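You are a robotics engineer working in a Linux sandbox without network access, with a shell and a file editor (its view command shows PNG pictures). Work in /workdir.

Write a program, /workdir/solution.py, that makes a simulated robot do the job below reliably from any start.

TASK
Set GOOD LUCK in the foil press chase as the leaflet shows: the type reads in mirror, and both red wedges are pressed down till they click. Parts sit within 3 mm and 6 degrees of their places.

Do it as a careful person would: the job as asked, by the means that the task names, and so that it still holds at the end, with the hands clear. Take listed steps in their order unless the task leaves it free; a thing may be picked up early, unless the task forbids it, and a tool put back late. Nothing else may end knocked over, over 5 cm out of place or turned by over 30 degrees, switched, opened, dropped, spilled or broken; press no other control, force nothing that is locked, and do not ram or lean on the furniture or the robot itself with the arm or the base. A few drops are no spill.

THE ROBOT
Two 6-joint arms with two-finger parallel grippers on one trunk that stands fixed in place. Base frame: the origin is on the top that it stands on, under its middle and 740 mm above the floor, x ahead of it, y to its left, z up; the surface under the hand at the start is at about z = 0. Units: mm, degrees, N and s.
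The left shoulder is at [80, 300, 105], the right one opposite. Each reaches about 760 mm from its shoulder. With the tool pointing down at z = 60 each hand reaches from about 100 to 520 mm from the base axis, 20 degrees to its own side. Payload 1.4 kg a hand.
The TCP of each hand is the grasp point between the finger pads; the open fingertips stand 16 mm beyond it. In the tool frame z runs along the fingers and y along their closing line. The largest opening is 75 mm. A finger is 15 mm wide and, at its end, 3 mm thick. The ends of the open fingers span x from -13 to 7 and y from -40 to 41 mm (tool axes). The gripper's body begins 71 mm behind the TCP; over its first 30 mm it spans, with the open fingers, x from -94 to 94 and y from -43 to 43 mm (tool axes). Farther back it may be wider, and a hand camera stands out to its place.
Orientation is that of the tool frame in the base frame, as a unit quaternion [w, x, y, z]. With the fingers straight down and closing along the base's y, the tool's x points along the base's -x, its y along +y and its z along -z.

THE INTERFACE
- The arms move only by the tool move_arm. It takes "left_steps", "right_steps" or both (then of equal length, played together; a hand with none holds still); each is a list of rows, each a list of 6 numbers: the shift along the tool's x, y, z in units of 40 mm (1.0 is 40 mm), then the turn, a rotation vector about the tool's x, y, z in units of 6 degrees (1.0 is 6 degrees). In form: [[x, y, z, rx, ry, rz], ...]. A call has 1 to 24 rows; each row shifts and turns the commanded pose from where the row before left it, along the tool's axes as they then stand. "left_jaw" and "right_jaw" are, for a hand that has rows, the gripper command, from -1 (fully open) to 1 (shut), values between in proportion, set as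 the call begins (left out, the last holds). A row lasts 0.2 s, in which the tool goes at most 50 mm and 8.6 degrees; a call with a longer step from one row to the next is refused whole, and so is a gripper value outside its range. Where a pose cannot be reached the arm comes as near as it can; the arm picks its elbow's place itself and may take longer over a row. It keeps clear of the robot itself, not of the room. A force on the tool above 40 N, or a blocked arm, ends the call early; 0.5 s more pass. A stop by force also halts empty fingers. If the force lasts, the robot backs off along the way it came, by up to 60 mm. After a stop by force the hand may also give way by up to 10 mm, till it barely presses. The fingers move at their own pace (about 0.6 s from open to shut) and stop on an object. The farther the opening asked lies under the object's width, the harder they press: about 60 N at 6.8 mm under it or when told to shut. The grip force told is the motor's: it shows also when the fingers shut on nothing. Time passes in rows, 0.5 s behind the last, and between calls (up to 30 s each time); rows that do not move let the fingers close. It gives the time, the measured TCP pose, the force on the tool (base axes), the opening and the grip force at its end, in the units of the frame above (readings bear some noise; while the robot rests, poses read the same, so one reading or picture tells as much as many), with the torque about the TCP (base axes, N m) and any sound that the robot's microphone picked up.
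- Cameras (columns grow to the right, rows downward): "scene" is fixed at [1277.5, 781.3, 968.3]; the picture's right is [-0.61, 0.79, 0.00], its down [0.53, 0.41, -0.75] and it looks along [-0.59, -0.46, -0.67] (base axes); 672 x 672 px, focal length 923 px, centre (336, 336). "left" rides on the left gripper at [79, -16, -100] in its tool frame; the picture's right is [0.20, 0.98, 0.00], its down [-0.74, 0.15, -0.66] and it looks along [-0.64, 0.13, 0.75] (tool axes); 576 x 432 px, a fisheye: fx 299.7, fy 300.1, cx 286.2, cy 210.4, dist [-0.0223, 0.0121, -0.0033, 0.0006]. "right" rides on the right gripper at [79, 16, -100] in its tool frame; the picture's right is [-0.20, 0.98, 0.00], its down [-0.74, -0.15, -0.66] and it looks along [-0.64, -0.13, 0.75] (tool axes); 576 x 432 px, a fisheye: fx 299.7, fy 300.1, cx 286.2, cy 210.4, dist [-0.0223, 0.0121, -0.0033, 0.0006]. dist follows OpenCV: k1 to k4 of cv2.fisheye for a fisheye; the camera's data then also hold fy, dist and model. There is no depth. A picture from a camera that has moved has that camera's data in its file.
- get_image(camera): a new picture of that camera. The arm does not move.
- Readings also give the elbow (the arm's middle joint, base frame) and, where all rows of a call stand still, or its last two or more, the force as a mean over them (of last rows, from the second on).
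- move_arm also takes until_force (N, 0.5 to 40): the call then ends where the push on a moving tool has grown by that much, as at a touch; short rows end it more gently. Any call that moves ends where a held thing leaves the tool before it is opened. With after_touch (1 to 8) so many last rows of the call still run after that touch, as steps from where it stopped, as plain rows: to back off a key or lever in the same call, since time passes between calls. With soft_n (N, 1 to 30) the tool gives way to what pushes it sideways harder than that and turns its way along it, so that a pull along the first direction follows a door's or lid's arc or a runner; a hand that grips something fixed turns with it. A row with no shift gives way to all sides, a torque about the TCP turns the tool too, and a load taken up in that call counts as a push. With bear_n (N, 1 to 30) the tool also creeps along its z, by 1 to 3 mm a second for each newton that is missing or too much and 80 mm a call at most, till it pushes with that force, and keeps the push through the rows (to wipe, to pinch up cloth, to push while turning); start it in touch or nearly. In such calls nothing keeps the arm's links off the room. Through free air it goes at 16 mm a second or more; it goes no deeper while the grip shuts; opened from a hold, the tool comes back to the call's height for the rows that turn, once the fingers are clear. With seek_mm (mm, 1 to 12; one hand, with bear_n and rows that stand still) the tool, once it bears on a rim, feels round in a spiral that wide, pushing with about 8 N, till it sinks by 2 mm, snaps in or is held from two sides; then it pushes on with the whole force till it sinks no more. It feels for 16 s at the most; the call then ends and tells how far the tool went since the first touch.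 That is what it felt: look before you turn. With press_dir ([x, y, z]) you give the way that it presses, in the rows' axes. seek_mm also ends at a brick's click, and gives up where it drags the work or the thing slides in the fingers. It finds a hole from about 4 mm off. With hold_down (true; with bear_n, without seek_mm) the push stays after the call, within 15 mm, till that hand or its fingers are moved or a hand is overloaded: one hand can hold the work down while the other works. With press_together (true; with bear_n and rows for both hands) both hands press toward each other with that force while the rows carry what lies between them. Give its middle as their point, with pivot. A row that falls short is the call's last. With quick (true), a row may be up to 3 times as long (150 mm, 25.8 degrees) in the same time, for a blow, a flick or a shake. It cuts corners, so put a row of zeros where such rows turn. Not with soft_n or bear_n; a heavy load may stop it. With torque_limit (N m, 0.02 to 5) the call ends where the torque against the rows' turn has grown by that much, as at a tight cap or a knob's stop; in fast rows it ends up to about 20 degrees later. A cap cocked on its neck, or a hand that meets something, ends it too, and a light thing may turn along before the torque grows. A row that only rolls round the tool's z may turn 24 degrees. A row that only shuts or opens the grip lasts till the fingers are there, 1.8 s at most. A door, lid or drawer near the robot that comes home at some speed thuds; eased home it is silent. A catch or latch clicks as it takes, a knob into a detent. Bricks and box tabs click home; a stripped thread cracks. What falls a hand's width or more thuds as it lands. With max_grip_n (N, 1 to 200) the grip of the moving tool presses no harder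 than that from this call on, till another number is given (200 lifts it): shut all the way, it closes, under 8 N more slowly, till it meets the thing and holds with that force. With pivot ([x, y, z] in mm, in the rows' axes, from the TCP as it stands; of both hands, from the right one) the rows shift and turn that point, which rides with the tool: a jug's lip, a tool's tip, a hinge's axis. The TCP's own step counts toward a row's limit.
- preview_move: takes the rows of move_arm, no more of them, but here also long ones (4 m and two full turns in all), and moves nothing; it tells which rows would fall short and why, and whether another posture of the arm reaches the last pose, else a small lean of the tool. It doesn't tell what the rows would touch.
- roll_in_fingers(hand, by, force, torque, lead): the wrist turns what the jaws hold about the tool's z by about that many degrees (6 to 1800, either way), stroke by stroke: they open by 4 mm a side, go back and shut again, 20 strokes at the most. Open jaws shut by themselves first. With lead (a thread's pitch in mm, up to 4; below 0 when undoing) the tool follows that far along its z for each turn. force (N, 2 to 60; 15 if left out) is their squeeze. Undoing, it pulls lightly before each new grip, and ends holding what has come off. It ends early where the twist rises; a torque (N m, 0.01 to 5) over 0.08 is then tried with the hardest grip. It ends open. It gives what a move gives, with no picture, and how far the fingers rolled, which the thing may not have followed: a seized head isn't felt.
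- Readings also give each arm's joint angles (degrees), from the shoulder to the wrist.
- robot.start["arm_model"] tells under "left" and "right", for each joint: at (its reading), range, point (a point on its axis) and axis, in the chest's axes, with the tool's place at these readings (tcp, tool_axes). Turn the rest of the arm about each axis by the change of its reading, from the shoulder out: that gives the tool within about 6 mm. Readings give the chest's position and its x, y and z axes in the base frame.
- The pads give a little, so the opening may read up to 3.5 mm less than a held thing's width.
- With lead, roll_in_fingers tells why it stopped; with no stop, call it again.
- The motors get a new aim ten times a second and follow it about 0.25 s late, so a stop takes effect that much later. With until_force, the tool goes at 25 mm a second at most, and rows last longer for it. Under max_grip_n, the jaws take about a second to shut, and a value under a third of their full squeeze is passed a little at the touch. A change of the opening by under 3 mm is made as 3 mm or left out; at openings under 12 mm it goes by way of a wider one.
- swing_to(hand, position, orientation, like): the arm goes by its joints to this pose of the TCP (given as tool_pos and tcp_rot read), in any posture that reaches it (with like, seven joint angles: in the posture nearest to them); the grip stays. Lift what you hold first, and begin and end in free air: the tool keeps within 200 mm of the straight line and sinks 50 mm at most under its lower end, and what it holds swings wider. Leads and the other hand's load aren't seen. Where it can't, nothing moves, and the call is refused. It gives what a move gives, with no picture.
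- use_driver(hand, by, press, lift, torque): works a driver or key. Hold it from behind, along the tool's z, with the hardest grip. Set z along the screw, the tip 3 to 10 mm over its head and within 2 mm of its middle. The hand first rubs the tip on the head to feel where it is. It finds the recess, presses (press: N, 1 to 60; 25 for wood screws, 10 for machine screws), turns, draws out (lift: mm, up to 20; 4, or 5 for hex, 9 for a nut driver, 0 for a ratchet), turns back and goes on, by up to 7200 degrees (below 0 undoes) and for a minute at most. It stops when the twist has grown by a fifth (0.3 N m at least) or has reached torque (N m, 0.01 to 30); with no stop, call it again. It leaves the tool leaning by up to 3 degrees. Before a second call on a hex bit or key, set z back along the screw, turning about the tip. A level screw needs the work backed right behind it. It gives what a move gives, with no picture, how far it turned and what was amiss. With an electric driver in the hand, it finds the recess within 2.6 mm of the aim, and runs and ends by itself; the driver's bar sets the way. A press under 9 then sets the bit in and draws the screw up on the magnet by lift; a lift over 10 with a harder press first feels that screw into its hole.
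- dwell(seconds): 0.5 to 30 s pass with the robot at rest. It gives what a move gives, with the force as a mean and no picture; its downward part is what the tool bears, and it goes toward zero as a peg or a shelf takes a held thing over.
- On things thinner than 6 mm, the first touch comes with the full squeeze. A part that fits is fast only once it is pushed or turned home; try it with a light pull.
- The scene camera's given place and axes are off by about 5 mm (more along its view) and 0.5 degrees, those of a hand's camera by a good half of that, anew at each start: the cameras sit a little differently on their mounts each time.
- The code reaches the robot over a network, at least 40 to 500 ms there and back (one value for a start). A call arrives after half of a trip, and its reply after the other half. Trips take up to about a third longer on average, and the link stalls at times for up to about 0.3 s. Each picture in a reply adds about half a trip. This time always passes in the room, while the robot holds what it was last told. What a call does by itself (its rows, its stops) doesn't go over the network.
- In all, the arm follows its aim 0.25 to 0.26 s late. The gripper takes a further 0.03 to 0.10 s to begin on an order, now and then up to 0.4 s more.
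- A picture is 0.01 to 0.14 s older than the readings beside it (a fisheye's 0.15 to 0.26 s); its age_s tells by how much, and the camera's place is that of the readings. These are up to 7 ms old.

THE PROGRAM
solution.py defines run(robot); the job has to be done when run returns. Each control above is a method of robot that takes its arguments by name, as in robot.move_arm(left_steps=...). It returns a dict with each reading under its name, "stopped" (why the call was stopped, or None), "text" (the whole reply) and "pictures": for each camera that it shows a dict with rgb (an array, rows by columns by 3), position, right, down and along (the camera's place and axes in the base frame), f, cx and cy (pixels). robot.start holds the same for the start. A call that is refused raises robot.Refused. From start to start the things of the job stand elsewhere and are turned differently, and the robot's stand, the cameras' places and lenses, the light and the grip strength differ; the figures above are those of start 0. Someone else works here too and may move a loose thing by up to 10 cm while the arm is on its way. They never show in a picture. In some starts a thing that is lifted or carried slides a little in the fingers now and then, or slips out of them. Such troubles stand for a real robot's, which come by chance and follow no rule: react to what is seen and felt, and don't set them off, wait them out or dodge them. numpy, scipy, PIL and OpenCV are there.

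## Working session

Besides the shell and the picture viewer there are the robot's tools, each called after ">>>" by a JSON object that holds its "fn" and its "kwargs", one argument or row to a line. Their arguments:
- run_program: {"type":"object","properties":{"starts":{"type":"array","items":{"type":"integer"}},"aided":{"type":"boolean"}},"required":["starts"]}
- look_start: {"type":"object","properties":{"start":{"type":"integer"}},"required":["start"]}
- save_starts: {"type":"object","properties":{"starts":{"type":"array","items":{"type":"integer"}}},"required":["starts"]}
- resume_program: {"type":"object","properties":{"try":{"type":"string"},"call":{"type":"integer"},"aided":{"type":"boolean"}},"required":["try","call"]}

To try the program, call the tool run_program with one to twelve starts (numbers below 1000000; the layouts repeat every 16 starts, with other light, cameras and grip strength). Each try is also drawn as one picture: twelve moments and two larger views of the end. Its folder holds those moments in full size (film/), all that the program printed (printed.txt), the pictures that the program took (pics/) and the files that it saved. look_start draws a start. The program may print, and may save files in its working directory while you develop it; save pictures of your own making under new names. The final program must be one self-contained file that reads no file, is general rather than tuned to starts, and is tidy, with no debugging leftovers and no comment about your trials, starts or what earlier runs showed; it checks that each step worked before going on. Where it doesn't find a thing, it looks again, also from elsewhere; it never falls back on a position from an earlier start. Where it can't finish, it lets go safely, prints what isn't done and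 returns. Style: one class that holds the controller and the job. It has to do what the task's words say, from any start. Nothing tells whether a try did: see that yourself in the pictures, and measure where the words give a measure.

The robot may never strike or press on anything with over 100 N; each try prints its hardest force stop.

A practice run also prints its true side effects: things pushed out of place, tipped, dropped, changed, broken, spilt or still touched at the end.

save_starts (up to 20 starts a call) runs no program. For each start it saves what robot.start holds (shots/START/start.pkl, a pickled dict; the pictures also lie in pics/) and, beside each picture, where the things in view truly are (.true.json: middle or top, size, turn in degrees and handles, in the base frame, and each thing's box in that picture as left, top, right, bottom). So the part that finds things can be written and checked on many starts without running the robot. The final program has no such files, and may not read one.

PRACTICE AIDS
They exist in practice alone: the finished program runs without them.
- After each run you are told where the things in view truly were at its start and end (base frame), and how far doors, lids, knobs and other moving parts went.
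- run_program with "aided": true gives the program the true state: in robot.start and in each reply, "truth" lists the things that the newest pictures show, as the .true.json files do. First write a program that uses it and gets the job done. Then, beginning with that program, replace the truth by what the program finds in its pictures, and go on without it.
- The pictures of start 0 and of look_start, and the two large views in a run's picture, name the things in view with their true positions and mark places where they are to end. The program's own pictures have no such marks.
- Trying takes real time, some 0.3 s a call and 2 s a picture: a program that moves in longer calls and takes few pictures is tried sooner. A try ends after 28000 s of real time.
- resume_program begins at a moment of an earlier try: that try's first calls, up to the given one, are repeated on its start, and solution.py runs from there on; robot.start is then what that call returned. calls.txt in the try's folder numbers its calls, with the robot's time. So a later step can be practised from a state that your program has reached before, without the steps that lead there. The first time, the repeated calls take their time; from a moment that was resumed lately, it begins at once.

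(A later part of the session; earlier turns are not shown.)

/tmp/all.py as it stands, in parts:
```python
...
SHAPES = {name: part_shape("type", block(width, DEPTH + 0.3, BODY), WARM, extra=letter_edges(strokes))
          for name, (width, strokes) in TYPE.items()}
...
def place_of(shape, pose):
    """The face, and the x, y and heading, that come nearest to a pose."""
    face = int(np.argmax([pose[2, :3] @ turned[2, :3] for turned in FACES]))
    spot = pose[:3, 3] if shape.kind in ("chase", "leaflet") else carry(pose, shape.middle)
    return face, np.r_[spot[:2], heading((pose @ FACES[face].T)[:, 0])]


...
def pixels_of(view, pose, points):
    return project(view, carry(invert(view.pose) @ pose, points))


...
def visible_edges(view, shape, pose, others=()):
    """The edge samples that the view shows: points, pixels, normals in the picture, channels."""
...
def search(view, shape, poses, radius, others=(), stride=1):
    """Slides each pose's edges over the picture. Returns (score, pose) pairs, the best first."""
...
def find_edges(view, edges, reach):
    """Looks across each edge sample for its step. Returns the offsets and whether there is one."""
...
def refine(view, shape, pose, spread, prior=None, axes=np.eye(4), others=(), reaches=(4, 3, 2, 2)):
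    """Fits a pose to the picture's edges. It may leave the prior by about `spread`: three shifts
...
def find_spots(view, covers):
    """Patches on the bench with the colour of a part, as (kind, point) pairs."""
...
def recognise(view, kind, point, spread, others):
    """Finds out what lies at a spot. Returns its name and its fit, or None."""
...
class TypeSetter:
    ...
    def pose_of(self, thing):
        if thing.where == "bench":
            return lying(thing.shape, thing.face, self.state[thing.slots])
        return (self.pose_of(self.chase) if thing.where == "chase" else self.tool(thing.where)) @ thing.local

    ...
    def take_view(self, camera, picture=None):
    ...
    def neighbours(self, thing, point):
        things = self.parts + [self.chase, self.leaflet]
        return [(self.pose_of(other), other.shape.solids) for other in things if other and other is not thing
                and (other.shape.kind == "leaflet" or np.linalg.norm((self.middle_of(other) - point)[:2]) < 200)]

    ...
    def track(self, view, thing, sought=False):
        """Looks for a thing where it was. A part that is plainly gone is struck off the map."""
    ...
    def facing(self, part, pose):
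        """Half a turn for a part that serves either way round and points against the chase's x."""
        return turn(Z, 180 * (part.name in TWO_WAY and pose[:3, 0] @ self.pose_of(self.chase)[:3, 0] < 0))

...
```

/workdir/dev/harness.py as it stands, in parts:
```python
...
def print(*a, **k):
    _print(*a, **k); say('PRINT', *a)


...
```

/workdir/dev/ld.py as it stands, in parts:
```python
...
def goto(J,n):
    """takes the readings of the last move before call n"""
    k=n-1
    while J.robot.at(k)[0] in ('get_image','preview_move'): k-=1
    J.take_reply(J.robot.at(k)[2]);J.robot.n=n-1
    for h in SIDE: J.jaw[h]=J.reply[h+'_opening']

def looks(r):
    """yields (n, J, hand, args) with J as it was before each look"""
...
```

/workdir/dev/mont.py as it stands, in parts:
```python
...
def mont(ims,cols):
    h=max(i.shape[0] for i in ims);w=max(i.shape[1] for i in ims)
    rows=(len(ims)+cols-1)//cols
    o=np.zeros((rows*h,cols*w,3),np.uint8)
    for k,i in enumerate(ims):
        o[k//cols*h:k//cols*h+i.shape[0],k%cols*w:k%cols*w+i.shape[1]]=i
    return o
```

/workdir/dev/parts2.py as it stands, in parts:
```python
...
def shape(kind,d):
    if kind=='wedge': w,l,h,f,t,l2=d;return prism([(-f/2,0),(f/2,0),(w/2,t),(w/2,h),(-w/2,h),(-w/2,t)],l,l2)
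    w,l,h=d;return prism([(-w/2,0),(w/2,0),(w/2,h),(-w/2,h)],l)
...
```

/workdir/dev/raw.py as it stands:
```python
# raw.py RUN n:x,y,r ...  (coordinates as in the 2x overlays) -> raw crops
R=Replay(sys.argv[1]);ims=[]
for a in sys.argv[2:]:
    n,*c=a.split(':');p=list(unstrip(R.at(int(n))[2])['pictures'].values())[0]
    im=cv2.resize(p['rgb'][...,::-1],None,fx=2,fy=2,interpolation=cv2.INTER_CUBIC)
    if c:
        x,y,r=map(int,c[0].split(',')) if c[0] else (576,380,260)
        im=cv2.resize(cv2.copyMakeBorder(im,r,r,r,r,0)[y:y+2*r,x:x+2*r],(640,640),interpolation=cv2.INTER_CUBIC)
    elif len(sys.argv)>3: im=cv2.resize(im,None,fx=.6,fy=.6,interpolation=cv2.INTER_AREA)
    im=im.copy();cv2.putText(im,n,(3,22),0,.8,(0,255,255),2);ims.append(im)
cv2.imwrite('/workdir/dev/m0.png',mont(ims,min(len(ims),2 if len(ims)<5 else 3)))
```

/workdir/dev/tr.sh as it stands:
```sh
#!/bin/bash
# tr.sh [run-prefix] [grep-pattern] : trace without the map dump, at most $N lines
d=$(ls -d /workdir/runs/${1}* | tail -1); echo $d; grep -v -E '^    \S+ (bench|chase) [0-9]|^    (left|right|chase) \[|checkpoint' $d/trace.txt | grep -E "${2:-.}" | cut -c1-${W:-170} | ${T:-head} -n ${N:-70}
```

View /workdir/dev/m0.png

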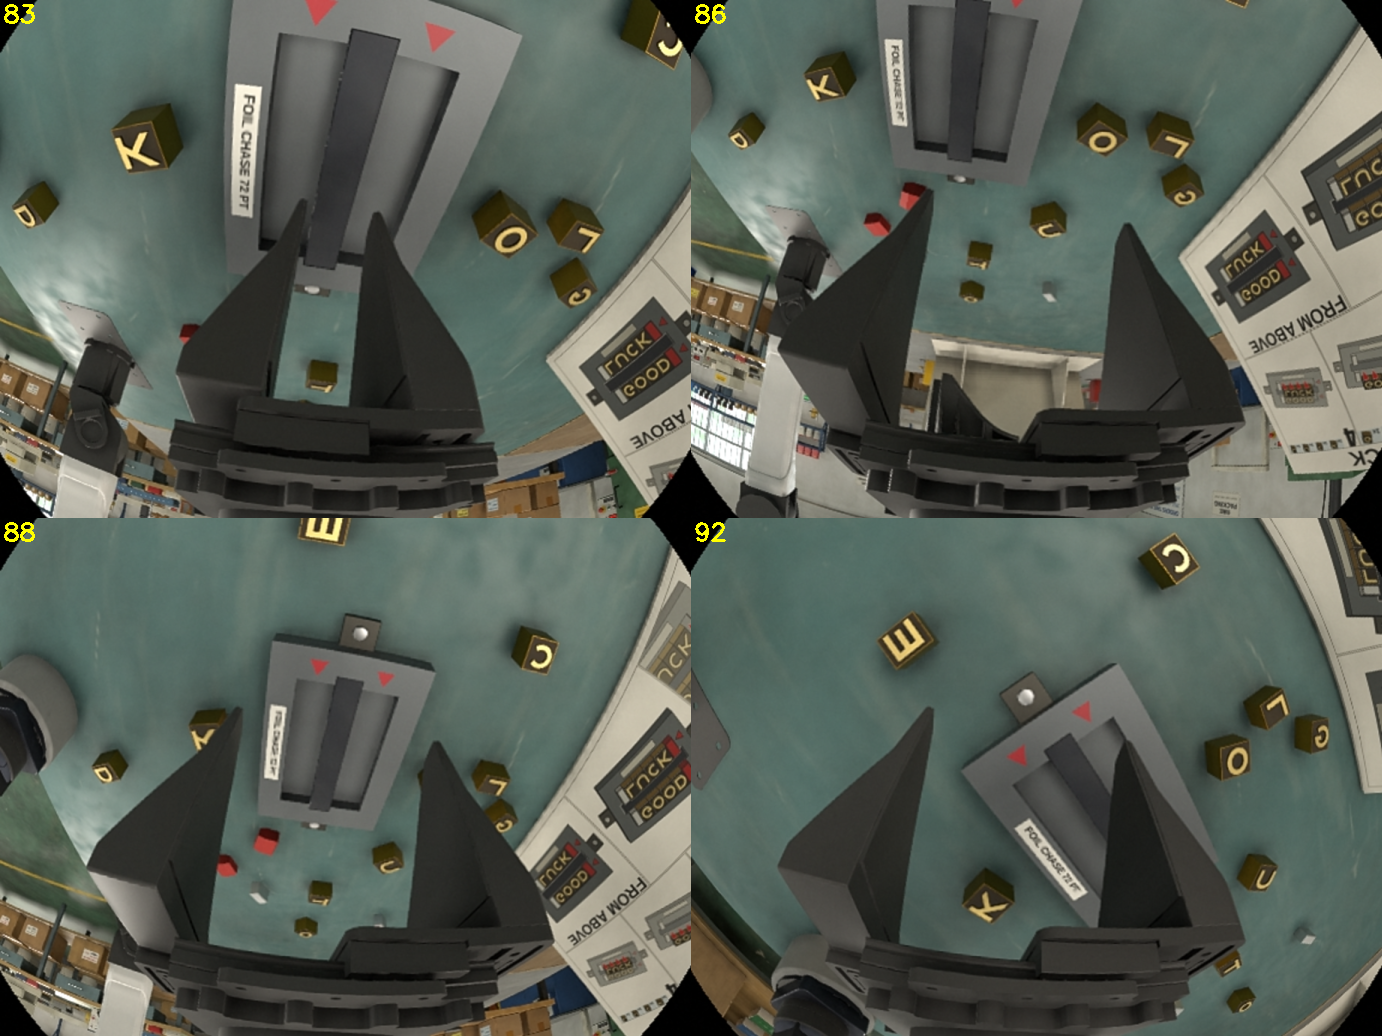

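```bash
cd /workdir && cat > dev/t_b.py <<'E'
ims=[]
for n,J,hand,a in looks(sys.argv[1]):
    if n not in map(int,sys.argv[2:]): continue
    goto(J,n)
    view=J.take_view(hand);J.track(view,J.chase)
    part=[p for p in J.parts if p.name=='bar' and p.where=='chase'][0]
    chase=J.pose_of(J.chase);rest=chase@part.seat@J.facing(part,J.pose_of(part))
    others=J.neighbours(part,rest[:3,3])
    e=visible_edges(view,part.shape,rest,others)
    print(n,'share',e.share,len(e.points),'score at rest',search(view,part.shape,[rest],0,others)[0][0], 'r3',search(view,part.shape,[rest],3,others)[0][0])
    f=refine(view,part.shape,rest,(6,2,2.5,5,5,5),rest,chase,others,(3,2,2))
    print('   q',f.quality,f.change,search(view,part.shape,[f.pose],0,others)[0][0])
    off,seen=find_edges(view,e,3)
    im=cv2.resize(view.image.astype(np.uint8)[...,::-1],None,fx=4,fy=4,interpolation=cv2.INTER_CUBIC)
    for p,nn,o,s in zip(e.pixels,e.normals,off,seen):
        cv2.circle(im,tuple(np.round((p+.5)*4).astype(int)),1,(255,255,0),-1)
        cv2.circle(im,tuple(np.round((p+nn*o+.5)*4).astype(int)),1,(0,255,0) if s else (0,0,255),-1)
    c=((e.pixels.mean(0))*4).astype(int);r=480
    ims.append(cv2.copyMakeBorder(im,r,r,r,r,0)[c[1]:c[1]+2*r,c[0]+r//2:c[0]+r//2+r])
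cv2.imwrite('/workdir/dev/m0.png',mont(ims,3))
E
dev/py dev/t_b.py 031_start74 83 86 88
```

```text
83 share 0.45161290322580644 28 score at rest 0.48299137 r3 0.54521483
   q 0.7857142857142857 [ 0.    0.09  0.1  -0.35 -0.24 -0.1 ] 0.48232612
86 share 0.45161290322580644 28 score at rest 0.57485056 r3 0.58520746
   q 0.8928571428571429 [-0.04 -0.03 -0.47 -2.58 -0.22 -0.04] 0.5779541
88 share 0.45161290322580644 28 score at rest 0.5981202 r3 0.6285082
   q 0.9473684210526315 [ 0.18  0.14 -0.1  -0.01 -0.47 -0.22] 0.5976896
```

View /workdir/dev/m0.png

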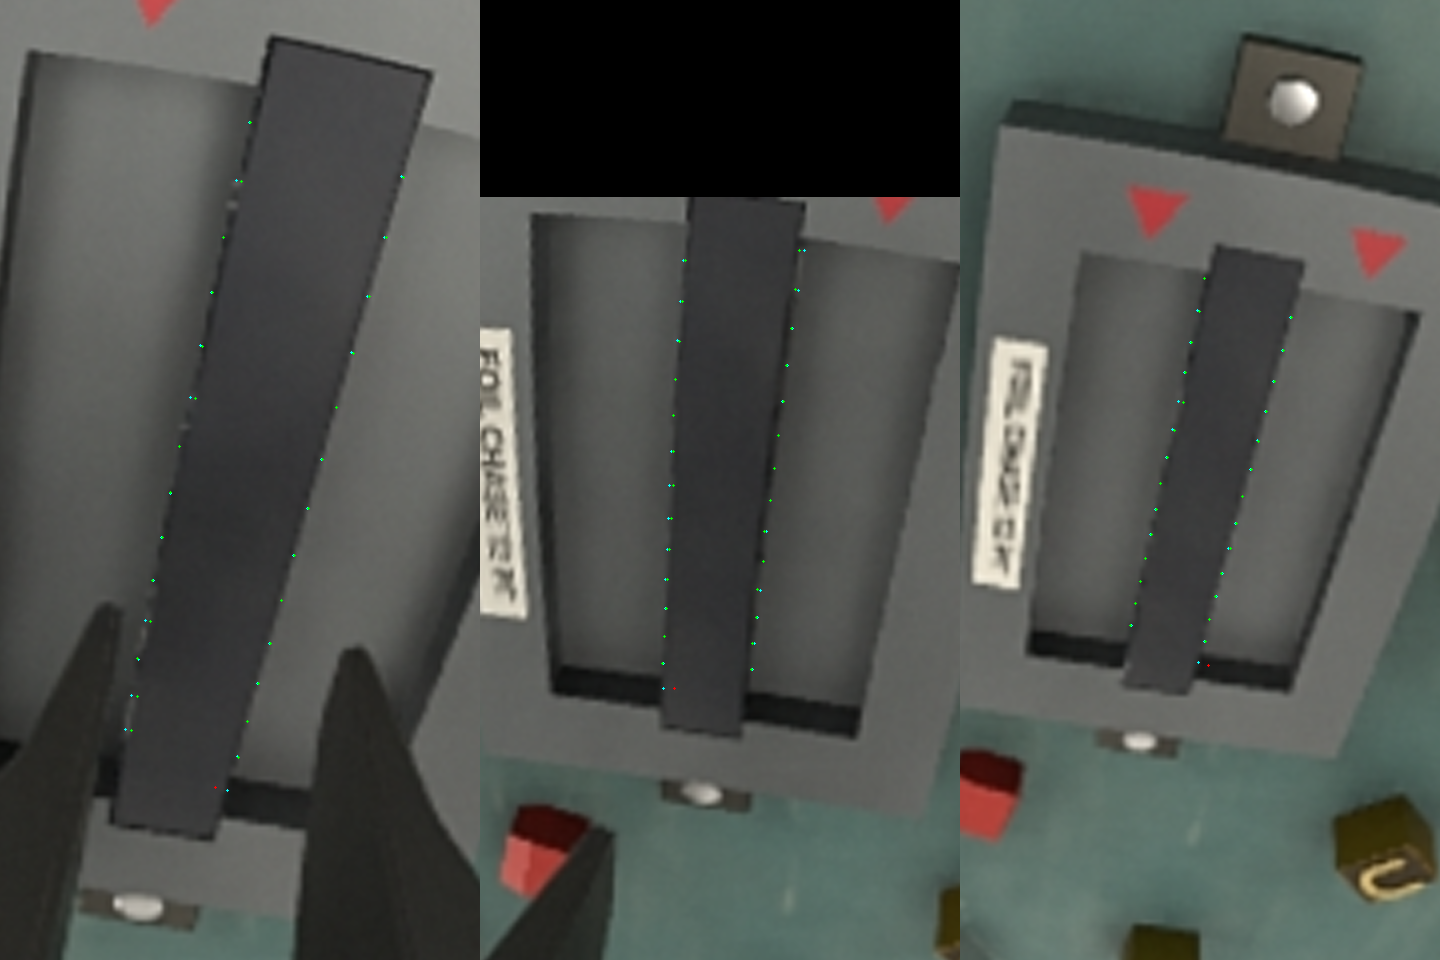

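```bash
cd /workdir && N=400 W=260 dev/tr.sh 031_start76 'NEW|GONE|set_part' | grep -E 'wedge|block' | head -40
```

```text
  [6] look left [256.5 -21.9  88.9]h168 C -  NEW [('wedge', 1, 351, -199), ('O', 0, 335, -305), ('T', 0, 310, -227), ('L', 0, 225, -216), ('D', 0, 225, -144), ('U', 0, 393, -9), ('E', 0, 251, 155), ('spacer', 0, 306, 137), ('bar', 0, 195, 103)]  3.2s
  [8] look left [249.6 -26.5  88.7]h-150 C - wedge T D bar NEW [('block', 0, 372, -109), ('G', 0, 122, 123), ('C', 0, 138, 196)]  1.3s
  [10] look left [318.3 148.2 129.3]h-164 C L U E spacer NEW [('block', 0, 374, -97), ('K', 0, 222, 328)]  0.9s
  [13] look left [ 333.6 -166.   141.8]h170 C L wedge O T U NEW [('block', 0, 374, -104)]  0.9s
  [16] look left [159.  -65.1  87.4]h-165 - - wedge T L G C NEW [('spacer', 0, 256, -255)]  1.0s
  [33] look left [155.4 -63.9  92.2]h105 C L L D U NEW [('block', 0, 370, -99)]  0.6s
  [42] look right [ 520.  -300.8  132.5]h-135 - L  NEW [('block', 0, 382, -115)]  0.6s
  [45] look right [ 251.7 -409.9   89.3]h-120 - -  NEW [('block', 0, 308, -646)]  0.3s
  [55] look left [270.7  89.8  91.1]h45 C - U E spacer bar G C NEW [('block', 0, 375, -98)]  0.8s
  [61] look right [ 270.4 -353.4  131.5]h165 - L wedge O T spacer NEW [('block', 0, 373, -108)]  0.6s
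  [63] look right [ 597.8 -303.8  142.4]h125 - -  NEW [('block', 0, 777, -282)]  0.3s
  [71] look right [ 424.7 -401.    90.6]h-150 - L wedge O T NEW [('block', 0, 375, -114), ('block', 0, 503, -644)]  0.7s
  [81] look left [214.7  41.3  91.9]h-150 C - D bar G C K NEW [('block', 0, 373, -100)]  0.7s
  [102] look right [283.2  -5.   56.3]h-90 C - U bar^ G NEW [('block', 0, 372, -104)]  1.1s
  [115] look right [282.7  -4.1  60.5]h-90 C - U spacer bar* G NEW [('block', 0, 375, -104)]  1.2s
  [129] look left [309.  -45.5  73.1]h91 C L wedge D U spacer^ bar* NEW [('block', 0, 377, -99)]  0.8s
  [144] look left [306.  -47.8  73.7]h90 C L wedge D U spacer* bar* NEW [('block', 0, 377, -98)]  0.8s
  [150] look right [ 255.7 -254.9   66.8]h-78 - L wedge O T D spacer NEW [('block', 0, 379, -113)]  1.1s
  [157] look right [261.4 -52.1  74. ]h-90 C L U spacer* spacer^ NEW [('block', 0, 372, -103)]  1.0s
  [171] look right [261.5 -51.9  67.7]h-90 C L U spacer* bar* spacer* NEW [('block', 0, 373, -104)]  0.8s
  [187] look left [179.6   5.2  63.5]h-135 C - D U spacer* bar* G^ C spacer* NEW [('block', 0, 370, -102)]  1.0s
  [193] look left [182.    1.3  64.8]h-135 C - D U spacer* G C spacer* NEW [('block', 0, 371, -103)]  0.9s
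  [200] look right [178.9   1.1  68.3]h-136 C L wedge D spacer* G C spacer* NEW [('block', 0, 369, -103)]  0.9s
  [209] look right [304.7 -36.5  70.3]h-90 C L U spacer* G^ spacer* NEW [('block', 0, 375, -104)]  0.8s
  [222] look right [305.7 -38.7  67.4]h-90 C L U spacer* G* spacer* NEW [('block', 0, 373, -105)]  0.8s
  [225] look right [ 335.6 -301.1   66.5]h176 - - wedge O T NEW [('block', 0, 373, -109)]  0.6s
  [235] look right [304.  -14.7  69.4]h-90 C L O^ U spacer* G* spacer* NEW [('block', 0, 375, -105)]  1.1s
  [247] look right [304.8 -14.7  70.2]h-90 C L O* U spacer* G* spacer* NEW [('block', 0, 374, -105)]  1.5s
  [307] look right [ 223.6 -211.9   66.3]h-44 C - wedge O* T L D* U spacer* G* spacer* O* NEW [('block', 0, 374, -108)]  1.6s
  [314] look right [260.1 -39.1  73.4]h-90 C L O* L^ U spacer* G* spacer* NEW [('block', 0, 373, -104)]  1.6s
  [327] look right [260.7 -36.2  68.8]h-90 C L O* L* U spacer* G* spacer* NEW [('block', 0, 372, -105)]  1.1s
  [330] look right [389.5  -3.3  68.1]h-164 - L U NEW [('block', 0, 374, -101)]  1.3s
  [338] look right [262.5 -19.7  70.1]h-91 C L O* L* D* U^ spacer* G* spacer* O* NEW [('block', 0, 373, -105)]  1.6s
  [350] look right [260.8 -19.5  71.8]h-90 C L O* L* U* E spacer* G* spacer* O* NEW [('block', 0, 372, -105)]  1.7s
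  [363] look left [261.3  13.1  72.8]h90 C L O* D* C^ O* NEW [('block', 0, 377, -93)]  1.4s
  [390] look left [183.9   7.2  59.2]h-134 C - O* L* U* spacer* G* C* K^ spacer* O* NEW [('block', 0, 370, -103)]  1.6s
  [396] look left [181.3   4.5  60.5]h-135 C - O* L* U* spacer* G* K spacer* NEW [('block', 0, 369, -104)]  1.5s
  [403] look right [179.7   2.1  64.9]h-135 C L wedge L* U* spacer* G* K spacer* NEW [('block', 0, 370, -104)]  1.5s
[427] 700s > set_part wedge [-51.  22.   6.]h0
  [430] look right [ 350.  -194.9   59.8]h171 - - wedge T NEW [('block', 0, 373, -107)]  0.7s
```

```bash
cd /workdir && cat > dev/t_s.py <<'E'
# t_s.py RUN x y n... : crops round a point, with the spots found
ims=[];pt=np.array([float(sys.argv[2]),float(sys.argv[3]),10])
for n,J,hand,a in looks(sys.argv[1]):
    if n not in map(int,sys.argv[4:]): continue
    goto(J,n)
    view=J.take_view(hand);J.track(view,J.chase)
    covers=[(J.pose_of(t),t.shape.solids) for t in [J.chase,J.leaflet]]
    for kind,p in find_spots(view,covers):
        if np.linalg.norm(p-pt)<30:
            others=J.neighbours(None,p)
            others=[o for o in others if np.linalg.norm(o[0][:2,3]-p[:2])>20]
            f=recognise(view,kind,p,(10,10,5,1,1,10),others)
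            print(n,kind,p,f and (f[0],place_of(SHAPES[f[0]],f[1].pose),f[1].quality,f[1].score,f[1].share))
    c=pixels_of(view,np.eye(4),pt).round().astype(int);r=40
    im=cv2.copyMakeBorder(view.image.astype(np.uint8)[...,::-1],r,r,r,r,0)[c[1]:c[1]+2*r,c[0]:c[0]+2*r]
    im=cv2.resize(im,(400,400),interpolation=cv2.INTER_CUBIC);cv2.putText(im,str(n),(3,22),0,.8,(0,255,255),2);ims.append(im)
cv2.imwrite('/workdir/dev/m0.png',mont(ims,4))
E
dev/py dev/t_s.py 031_start76 378 -102 8 10 13 33 102 129 330 430
```

```text
8 wedge [ 372.29 -108.58   12.  ] ('wedge', (1, array([ 376.55, -104.42,  -64.34])), np.float64(0.9183673469387755), np.float32(0.5903671), np.float64(0.7205882352941176))
10 wedge [374.19 -97.19  12.  ] ('wedge', (1, array([ 375.91, -101.38,  -63.47])), np.float64(0.9807692307692307), np.float32(0.6643346), np.float64(0.8524590163934426))
13 wedge [ 373.75 -104.17   12.  ] ('wedge', (1, array([ 375.93, -103.73,  -65.5 ])), np.float64(0.7647058823529411), np.float32(0.6815353), np.float64(1.0))
33 wedge [370.   -99.25  12.  ] ('wedge', (1, array([ 376.13, -101.91,  -63.7 ])), np.float64(0.9411764705882353), np.float32(0.6523508), np.float64(1.0))
102 wedge [ 372.52 -103.63   12.  ] ('wedge', (1, array([ 375.35, -102.35,  -64.77])), np.float64(0.7014925373134329), np.float32(0.63321084), np.float64(0.9852941176470589))
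129 wedge [377.15 -98.66  12.  ] ('wedge', (1, array([ 376.05, -102.39,  -64.09])), np.float64(1.0), np.float32(0.6957314), np.float64(0.7627118644067796))
330 wedge [ 373.91 -100.9    12.  ] ('wedge', (1, array([ 375.67, -103.75,  -64.23])), np.float64(0.9264705882352942), np.float32(0.78721976), np.float64(1.0))
430 wedge [ 373.37 -106.6    12.  ] ('wedge', (1, array([ 375.04, -105.2 ,  -64.79])), np.float64(0.9122807017543859), np.float32(0.7125178), np.float64(1.0))
```

View /workdir/dev/m0.png

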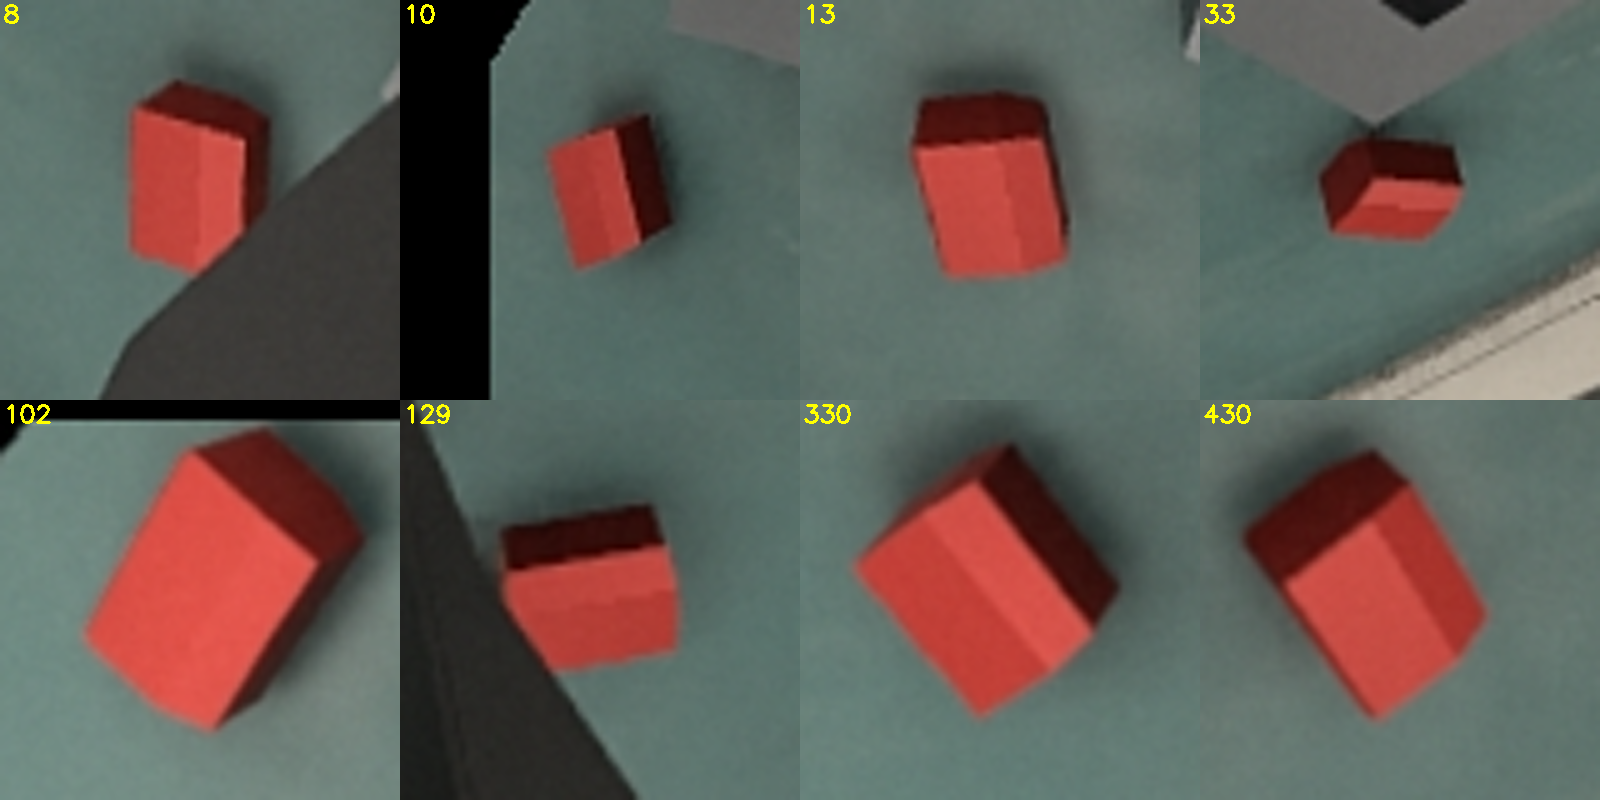

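```bash
cd /workdir && N=400 W=200 dev/tr.sh 031_start75 | awk '/\[19[0-9]\]/{f=1} f' | head -32
```

```text
  [193] look right [408.4 -96.9  72.8]h-180 C L K U L O* spacer* G* bar* wedge   1.1s
[193] 299s > survey fn [413.08 -96.76  17.27] 40 4
[193] < survey <rec> cpu 0.0
[193] SEATED O [-0.4  0.   0.4 -0.  -1.9  1.6]
[193] 299s > set_part O [-9.9 22.   6. ]h0
[193] 299s > survey fn [ 400.75 -118.74   16.  ] 90 8
[193] < survey <O> cpu 0.0
[193] 299s > plan <O> [-9.9 22.   6. ]h0 0
[193] < plan <right lean 5 seats True n 1 skew 0 goal [391. -97.]> cpu 1.3
[193] 299s > grip <O> <right lean 5 seats True n 1 skew 0 goal [391. -97.]>
  [196] look right [340.9 -18.1  68.5]h-88 - L O wedge C   0.3s
  [198] look right [339.1 -16.   33.9]h-87 - - O   0.1s
  [200] look right [338.7 -16.6  31.3]h-87 - - O   0.1s
[201] < grip True cpu 0.6
[202] 313s > insert <O> [-9.9 22.   6. ]h0 [390.9 -96.7   6. ]h180
  [203] STOPPED stopped in row 7 (right hand): the held thing left the tool; the commanded pose is now the measured one
[203] !! the O slipped out of the fingers
[203] ! insert raised the O slipped out of the fingers
[203] 316s > recover
[203] 316s > survey fn [359.29 -57.5   48.28] 90 8
  [206] look right [329.7 -32.1  90.4]h-135 C - O* spacer* G* bar* spacer* wedge NEW [('block', 0, 348, -49)]  0.6s
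  [208] look right [273.3 -87.6 128.5]h-135 C - K U L E C spacer*   0.6s
  [210] look right [458.1 -69.8  92.6]h-105 - L wedge T wedge   0.5s
  [212] look right [ 273.4 -241.   129.1]h-120 C - K U L O* E G* bar* C spacer*   0.7s
  [214] look right [ 504.6 -181.4   92.1]h-165 - L U wedge D wedge   0.4s
  [217] look right [ 173.5 -109.1  130. ]h-165 C - E C   0.4s
  [220] look right [525.4 -30.3 140.8]h120 C - K O* wedge D spacer* G* T bar* spacer* wedge   0.6s
  [223] look right [142.   -9.2  88.8]h165 - - C   0.1s
[223] < survey  cpu 5.0
[223] 344s > survey fn [ 400.75 -118.73   16.  ] 300
  [226] look right [ 319.  -149.1  126.6]h165 C L K U L O* wedge E bar* spacer*   1.0s
  [228] look right [ 426.7 -200.2  130.8]h150 C - K U wedge spacer* T spacer* wedge   0.4s
```

```bash
cd /workdir && dev/py dev/t_s.py 031_start75 345 -47 206 208 212 220 226 228; N=400 W=200 dev/tr.sh 031_start75 'look' | awk '/\[22[0-9]\]/{f=1} f' | cut -c1-60 | head -20
```

```text
206 type [347.68 -49.06  12.  ] None
208 type [351.45 -44.48  12.  ] None
212 type [350.35 -39.43  12.  ] None
Traceback (most recent call last):
  File "/tmp/_run_10639.py", line 17, in <module>
    im=cv2.resize(im,(400,400),interpolation=cv2.INTER_CUBIC);cv2.putText(im,str(n),(3,22),0,.8,(0,255,255),2);ims.append(im)
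cv2.error: OpenCV(4.12.0) /io/opencv/modules/imgproc/src/resize.cpp:4208: error: (-215:Assertion failed) !ssize.empty() in function 'resize'

  [220] look right [525.4 -30.3 140.8]h120 C - K O* wedge D 
  [223] look right [142.   -9.2  88.8]h165 - - C   0.1s
  [226] look right [ 319.  -149.1  126.6]h165 C L K U L O* w
  [228] look right [ 426.7 -200.2  130.8]h150 C - K U wedge 
  [231] look right [ 173.3 -110.2  130.2]h-166 C - E C   0.4
  [234] look right [527.3 -27.9 140.9]h121 C - K O* wedge D 
  [236] look right [ 520.1 -298.8  131.3]h135 - - D   0.3s
  [238] look right [274.2 -89.9  88.4]h135 C - wedge wedge  
  [240] look right [ 272.8 -354.8  129.6]h120 - - K U   0.4s
  [242] look left [273.  356.8 130.2]h150 - -    0.3s
  [245] look left [271.4 356.9  90.6]h105 - -  NEW [('block'
  [249] look right [ 649.  -146.   142.1]h105 - - U D T wedg
  [251] look right [ 670.8 -298.6  141.8]h125 - -    0.1s
  [254] look right [140.5  -9.9  87.3]h165 - - C   0.2s
  [257] look right [585.9   5.8 138.2]h120 - - U wedge   0.2
  [259] look right [ 350.1 -375.8   88.9]h75 - -    0.1s
  [263] look right [162.2  65.9  90.2]h-106 - L C   0.2s
  [266] look right [ 254.5 -407.8   88.6]h-120 - -    0.1s
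  [269] look left [426.5 399.8  91.2]h151 - -    0.2s
  [272] look left [250.8 409.8  89.3]h120 - -   GONE ['block
```

View /workdir/dev/m0.png

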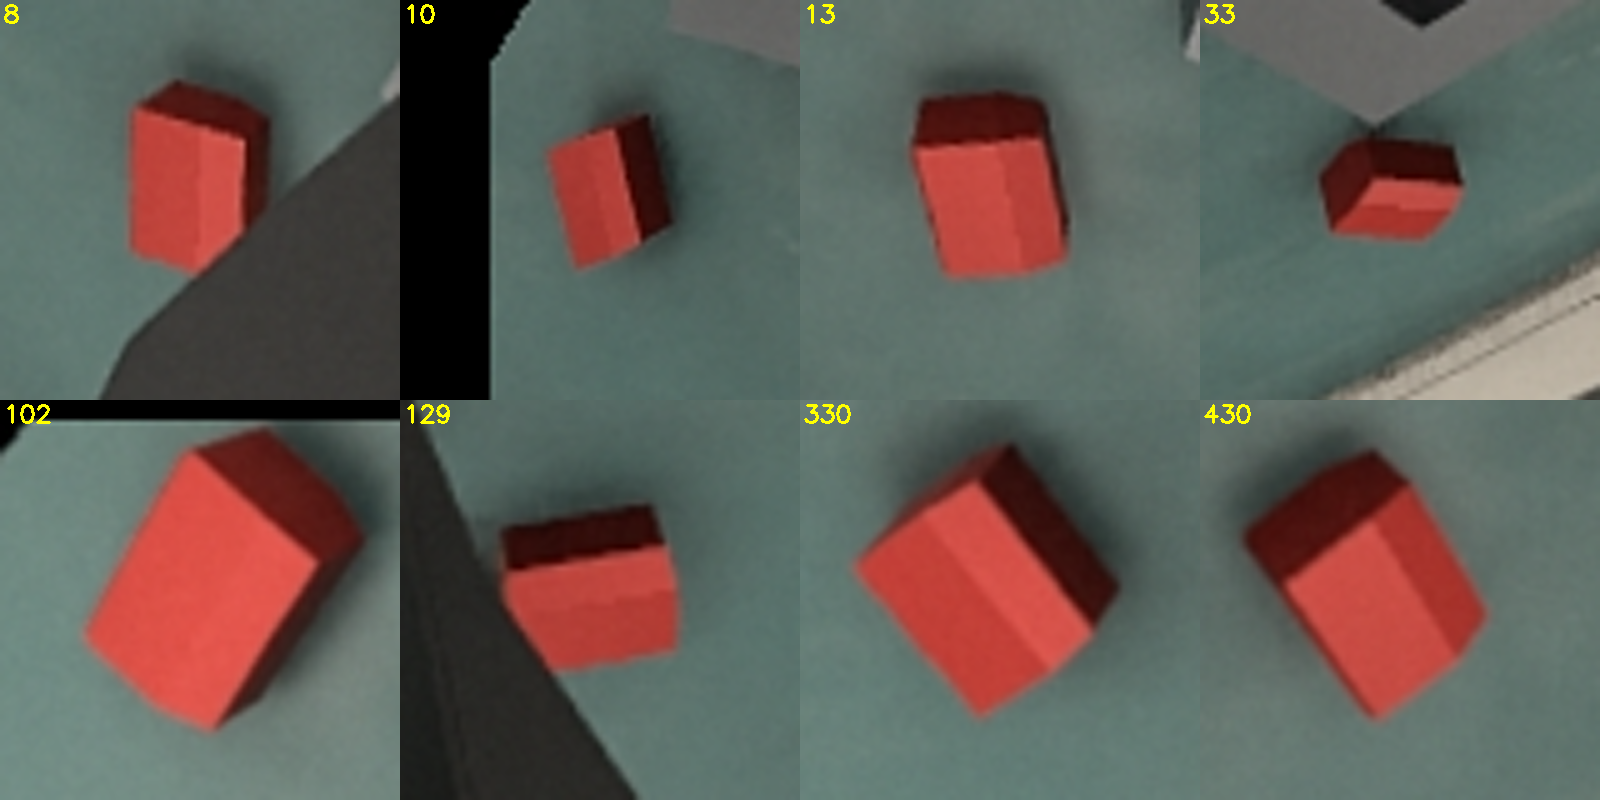

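```bash
cd /workdir && sed -i 's/;r=40$/.clip(0,[575,431]);r=40/' dev/t_s.py && dev/py dev/t_s.py 031_start75 345 -47 206 208 212 226 238 217 220 228
```

```text
206 type [347.68 -49.06  12.  ] None
208 type [351.45 -44.48  12.  ] None
212 type [350.35 -39.43  12.  ] None
217 type [354.32 -46.11  12.  ] None
226 type [347.88 -47.78  12.  ] None
238 type [347.03 -46.8   12.  ] None
```

View /workdir/dev/m0.png

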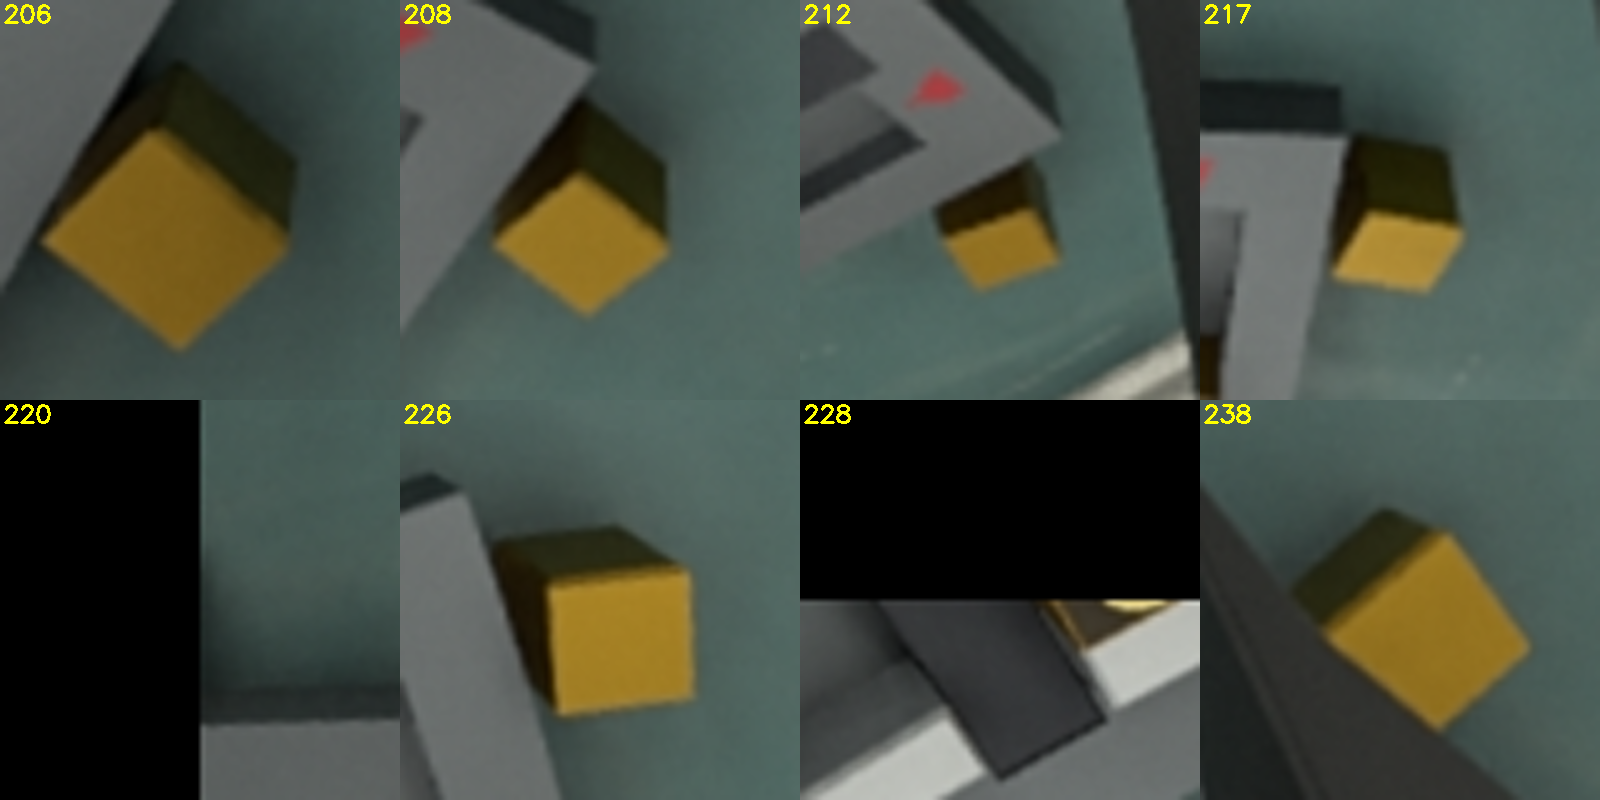

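```bash
cd /workdir && for f in runs/0*/trace.txt; do grep -H -E 'the held thing left|WIDE' $f | cut -c1-130; done | head -40; N=60 W=210 dev/tr.sh 030_start68 'NEW.*spacer|GONE.*spacer|> grip <spacer' | cut -c1-200 | head -36
```

```text
runs/018_start18/trace.txt:    held spacer True [ 1.  -0.8  6.4  0.  41.4 -0. ] WIDE
runs/018_start20/trace.txt:    held spacer True [ 0.5 -0.7  7.6  0.1 40.7 -0.1] WIDE
runs/018_start20/trace.txt:    held spacer True [ 1.5 -0.6  6.7 -0.  41.5  0. ] WIDE
runs/018_start31/trace.txt:    held spacer True [ 1.2 -0.6  8.2 -0.  41.5  0. ] WIDE
runs/018_start31/trace.txt:    held spacer True [ 2.2  0.2 12.7  0.1  8.6 -0. ] WIDE
runs/018_start31/trace.txt:  [290] STOPPED stopped in row 14 (left hand): the held thing left the tool; the commanded pose is now 
runs/019_start35/trace.txt:  [291] STOPPED stopped in row 5 (right hand): the held thing left the tool; the commanded pose is now 
runs/019_start35/trace.txt:  [456] STOPPED stopped in row 5 (right hand): the held thing left the tool; the commanded pose is now 
runs/019_start38/trace.txt:  [394] STOPPED stopped in row 7 (left hand): the held thing left the tool; the commanded pose is now t
runs/020_start48/trace.txt:  [382] STOPPED stopped in row 6 (left hand): the held thing left the tool; the commanded pose is now t
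runs/020_start61/trace.txt:    held bar True [ 5.5  0.2 -1.5 -0.  -3.9  0.1] WIDE
runs/020_start61/trace.txt:    held wedge True [-2.4  0.6  4.3 -0.  -2.4  0. ] WIDE
runs/030_start65/trace.txt:    held G True [ 5.4  0.   5.4 -0.3  4.  -0.1] WIDE
runs/031_start75/trace.txt:  [203] STOPPED stopped in row 7 (right hand): the held thing left the tool; the commanded pose is now 
/workdir/runs/030_start68
  [10] look right [ 388.  -108.7   91.3]h165 - L T O NEW [('wedge', 1, 381, -259), ('spacer', 0, 329, -355), ('spacer', 0, 396, -8)] GONE ['block'] 1.2s
[55] 95s > grip <spacer> <right lean -0 seats True n 1 skew 0 goal [306. -54.]>
  [63] look right [ 328.6 -351.9   27.5]h118 - -   GONE ['spacer'] 0.1s
[65] 117s > grip <spacer> <right lean -0 seats True n 1 skew 0 goal [306. -54.]>
  [69] look right [395.9  -5.2  30.5]h131 C -   GONE ['spacer'] 0.1s
  [74] look right [329.9 -31.3  89.5]h135 C L T O bar* NEW [('spacer', 0, 394, -6)]  0.4s
[74] 133s > grip <spacer> <right lean -0 seats True n 1 skew 0 goal [306. -54.]>
  [79] look right [394.8  -4.7  29.3]h132 C -   GONE ['spacer'] 0.1s
  [84] look right [328.9 -30.8  90.9]h135 C L T O bar* NEW [('spacer', 0, 394, -6)]  0.4s
[84] 150s > grip <spacer> <right lean -0 seats True n 1 skew 0 goal [306. -54.]>
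  [89] look right [394.9  -5.4  28.3]h131 C -   GONE ['spacer'] 0.1s
  [94] look right [328.1 -31.   88.9]h135 - L T O NEW [('spacer', 0, 395, -6)]  0.4s
[94] 166s > grip <spacer> <right lean -0 seats True n 1 skew 0 goal [306. -54.]>
  [99] look right [395.2  -4.5  29.8]h130 C -   GONE ['spacer'] 0.1s
  [104] look right [329.7 -31.9  88. ]h135 C L T O bar* NEW [('spacer', 0, 395, -6)]  0.4s
[104] 182s > grip <spacer> <right lean -0 seats True n 1 skew 0 goal [306. -54.]>
  [109] look right [394.5  -5.6  29.9]h131 C -   GONE ['spacer'] 0.1s
  [114] look right [328.6 -32.2  88.9]h135 C L T O bar* NEW [('spacer', 0, 395, -6)]  0.4s
[114] 198s > grip <spacer> <right lean -0 seats True n 1 skew 0 goal [306. -54.]>
  [119] look right [394.9  -4.4  30.5]h132 C -   GONE ['spacer'] 0.1s
  [124] look right [328.6 -29.4  90.3]h180 C L T O bar* wedge NEW [('spacer', 0, 395, -7)]  0.6s
[124] 216s > grip <spacer> <right lean -0 seats True n 1 skew 0 goal [306. -54.]>
  [131] look right [395.3  -5.5  28.4]h131 C -   GONE ['spacer'] 0.1s
  [136] look right [330.  -32.2  89. ]h135 C L T O bar* NEW [('spacer', 0, 394, -6)]  0.4s
[136] 235s > grip <spacer> <right lean -0 seats True n 1 skew 0 goal [306. -54.]>
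  [141] look right [394.9  -4.9  30.8]h131 C -   GONE ['spacer'] 0.1s
  [146] look right [328.7 -32.1  87. ]h135 - L T O NEW [('spacer', 0, 396, -6)]  0.4s
[146] 251s > grip <spacer> <right lean -0 seats True n 1 skew 0 goal [306. -54.]>
  [151] look right [395.2  -6.4  29.7]h131 C -   GONE ['spacer'] 0.1s
  [156] look right [329.6 -31.   89.9]h135 C L T O bar* NEW [('spacer', 0, 394, -6)]  0.4s
[156] 268s > grip <spacer> <right lean -0 seats True n 1 skew 0 goal [306. -54.]>
  [161] look right [393.   -5.   30.2]h131 C -   GONE ['spacer'] 0.1s
  [166] look right [327.2 -30.   87.2]h135 C L T O bar* NEW [('spacer', 0, 395, -6)]  0.4s
[166] 284s > grip <spacer> <right lean -0 seats True n 1 skew 0 goal [306. -54.]>
  [171] look right [395.7  -5.7  30.7]h131 C -   GONE ['spacer'] 0.2s
```

```bash
cd /workdir && N=400 W=170 dev/tr.sh 031_start78 | awk '/set_part G/{f=1} f' | grep -v -E 'preview|> plan <' | head -50
```

```text
[99] 167s > set_part G [35.4 22.   6. ]h0
[99] 167s > survey fn [235.45   0.69  16.  ] 90 8
[99] < survey <G> cpu 0.0
[99] < plan None cpu 1.8
[99] < plan None cpu 1.0
[99] < plan <right lean 50 seats False n 2 skew -15 goal [ 305. -125.]> cpu 1.5
[100] < plan None cpu 1.0
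[100] < plan <right lean 50 seats False n 2 skew 30 goal [ 305. -125.]> cpu 1.4
[101] < plan None cpu 1.0
[101] < plan None cpu 1.1
[101] < plan <left lean -30 seats False n 2 skew 42 goal [355.  50.]> cpu 1.6
[104] < plan None cpu 1.1
[104] < plan None cpu 1.1
[104] 184s > drag <G>
[104] 184s > plan_drag <G>
[105] < plan_drag <left nip [ 1. 18. 26.] z [-0.07 -0.33 -0.94] skew -28 stroke [ 33. -62.   0.]> cpu 0.9
[105] 184s > grip <G> <left nip [ 1. 18. 26.] z [-0.07 -0.33 -0.94] skew -28 stroke [ 33. -62.   0.]>
  [109] look left [125.7 237.1  66.7]h171 C - C bar* G   0.3s
  [111] look left [130.2 231.8  26.9]h171 C - G   0.2s
  [113] look left [128.5 232.7  25.9]h171 C - G   0.1s
[116] < grip False cpu 0.8
[116] 201s > survey fn [111.5  229.74  10.9 ] 90 8
  [120] look left [169.1 111.   90.7]h165 C - L C E O K spacer* NEW [('G', 0, 109, 238)]  0.6s
[120] < survey <G> cpu 0.8
[120] < plan None cpu 1.0
[120] < plan None cpu 1.1
[120] < plan None cpu 1.1
[120] < plan None cpu 1.1
[120] < plan None cpu 1.2
[120] < plan None cpu 1.1
[120] < plan None cpu 1.1
[120] 204s > drag <G>
[120] 204s > plan_drag <G>
[120] ! plan_drag raised it is out of reach
[120] ! drag raised it is out of reach
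[120] 204s > recover
[120] 204s > survey fn [111.5  229.74  10.9 ] 90 8
[120] < survey <G> cpu 0.0
[120] < plan None cpu 1.1
[120] < plan None cpu 1.1
[120] < plan None cpu 1.2
[120] < plan None cpu 1.1
[120] < plan None cpu 1.2
[120] < plan None cpu 1.0
[120] < plan None cpu 1.2
[120] 204s > drag <G>
[120] 204s > plan_drag <G>
[120] ! plan_drag raised it is out of reach
[120] ! drag raised it is out of reach
[120] 204s > recover
```

```bash
cd /workdir && dev/py dev/raw.py 030_start68 63:576,380,200 69:576,380,200 67:576,380,200 79:576,380,200 2>&1; N=400 W=150 dev/tr.sh 030_start68 | sed -n '/set_part spacer/,$p' | head -16; N=400 W=150 dev/tr.sh 030_start68 | grep -A14 '\[20[0-9]\].*> grip' | head -20
```

```text
[55] 95s > set_part spacer [52.3 22.   6. ]h0
[55] 95s > survey fn [283.89  -1.89  16.  ] 90 8
[55] < survey <spacer> <spacer> cpu 0.0
[55] 95s > plan <spacer> [52.3 22.   6. ]h0 0
[55] < plan <right lean -0 seats True n 1 skew 0 goal [306. -54.]> cpu 2.2
[55] 95s > plan <spacer> [52.3 22.   6. ]h0 0
[55] < plan <right lean -0 seats True n 1 skew 0 goal [306. -54.]> cpu 2.2
[55] 95s > grip <spacer> <right lean -0 seats True n 1 skew 0 goal [306. -54.]>
  [59] look right [ 328.2 -352.1   67.4]h118 - - wedge spacer wedge   0.3s
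  [61] look right [ 329.  -352.1   28.6]h118 - - spacer   0.1s
  [63] look right [ 328.6 -351.9   27.5]h118 - -   GONE ['spacer'] 0.1s
[65] < grip False cpu 0.6
[65] 117s > survey fn [ 328.3  -352.87    9.5 ] 90 8
[65] < survey <spacer> cpu 0.0
[65] 117s > plan <spacer> [52.3 22.   6. ]h0 0
[65] < plan <right lean -0 seats True n 1 skew 0 goal [306. -54.]> cpu 2.3
[201] 340s > grip <spacer> <right lean -0 seats True n 1 skew 0 goal [306. -54.]>
  [205] look right [394.2  -6.3  67. ]h-45 C L spacer   0.3s
  [207] look right [395.9  -3.6  31. ]h-47 C - spacer   0.2s
  [209] look right [395.5  -4.7  27.6]h-48 C - spacer   0.1s
[210] < grip True cpu 0.7
[211] 361s > insert <spacer> [52.3 22.   6. ]h0 [306.2 -53.8   6. ]h90
    held spacer True [ 0.3 -0.3 -0.7 -0.  -1.9  0.1] 
  [213] look right [308.2 -54.   69.7]h-90 C L O spacer^   0.4s
[213] 364s > enter <spacer> [52.3 22.   6. ]h0 0
    [214] stage spacer at [-5.9 -4.2 17.5 -6.5  0.5 -0.1] F [0.  0.2 0.4] open 24.4
    held spacer True [ 0.3 -0.4 -0.8  0.  -2.   0.1] 
  [215] look right [305.3 -45.6  50.1]h-90 C - spacer^   0.1s
    [217] stage spacer at [-6.4 -2.9  8.7 -6.7  0.4  0.1] F [-1.   1.1  3.5] open 24.4
    [218] stage spacer at [-5.4  2.4  4.3 -6.7 -0.2  0.1] F [ 1.5 -2.7  0. ] open 24.4
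    [219] stage spacer at [-6.1  1.   1.3 -4.5  0.6 -0. ] F [-2.5  0.3  3.6] open 24.4
```

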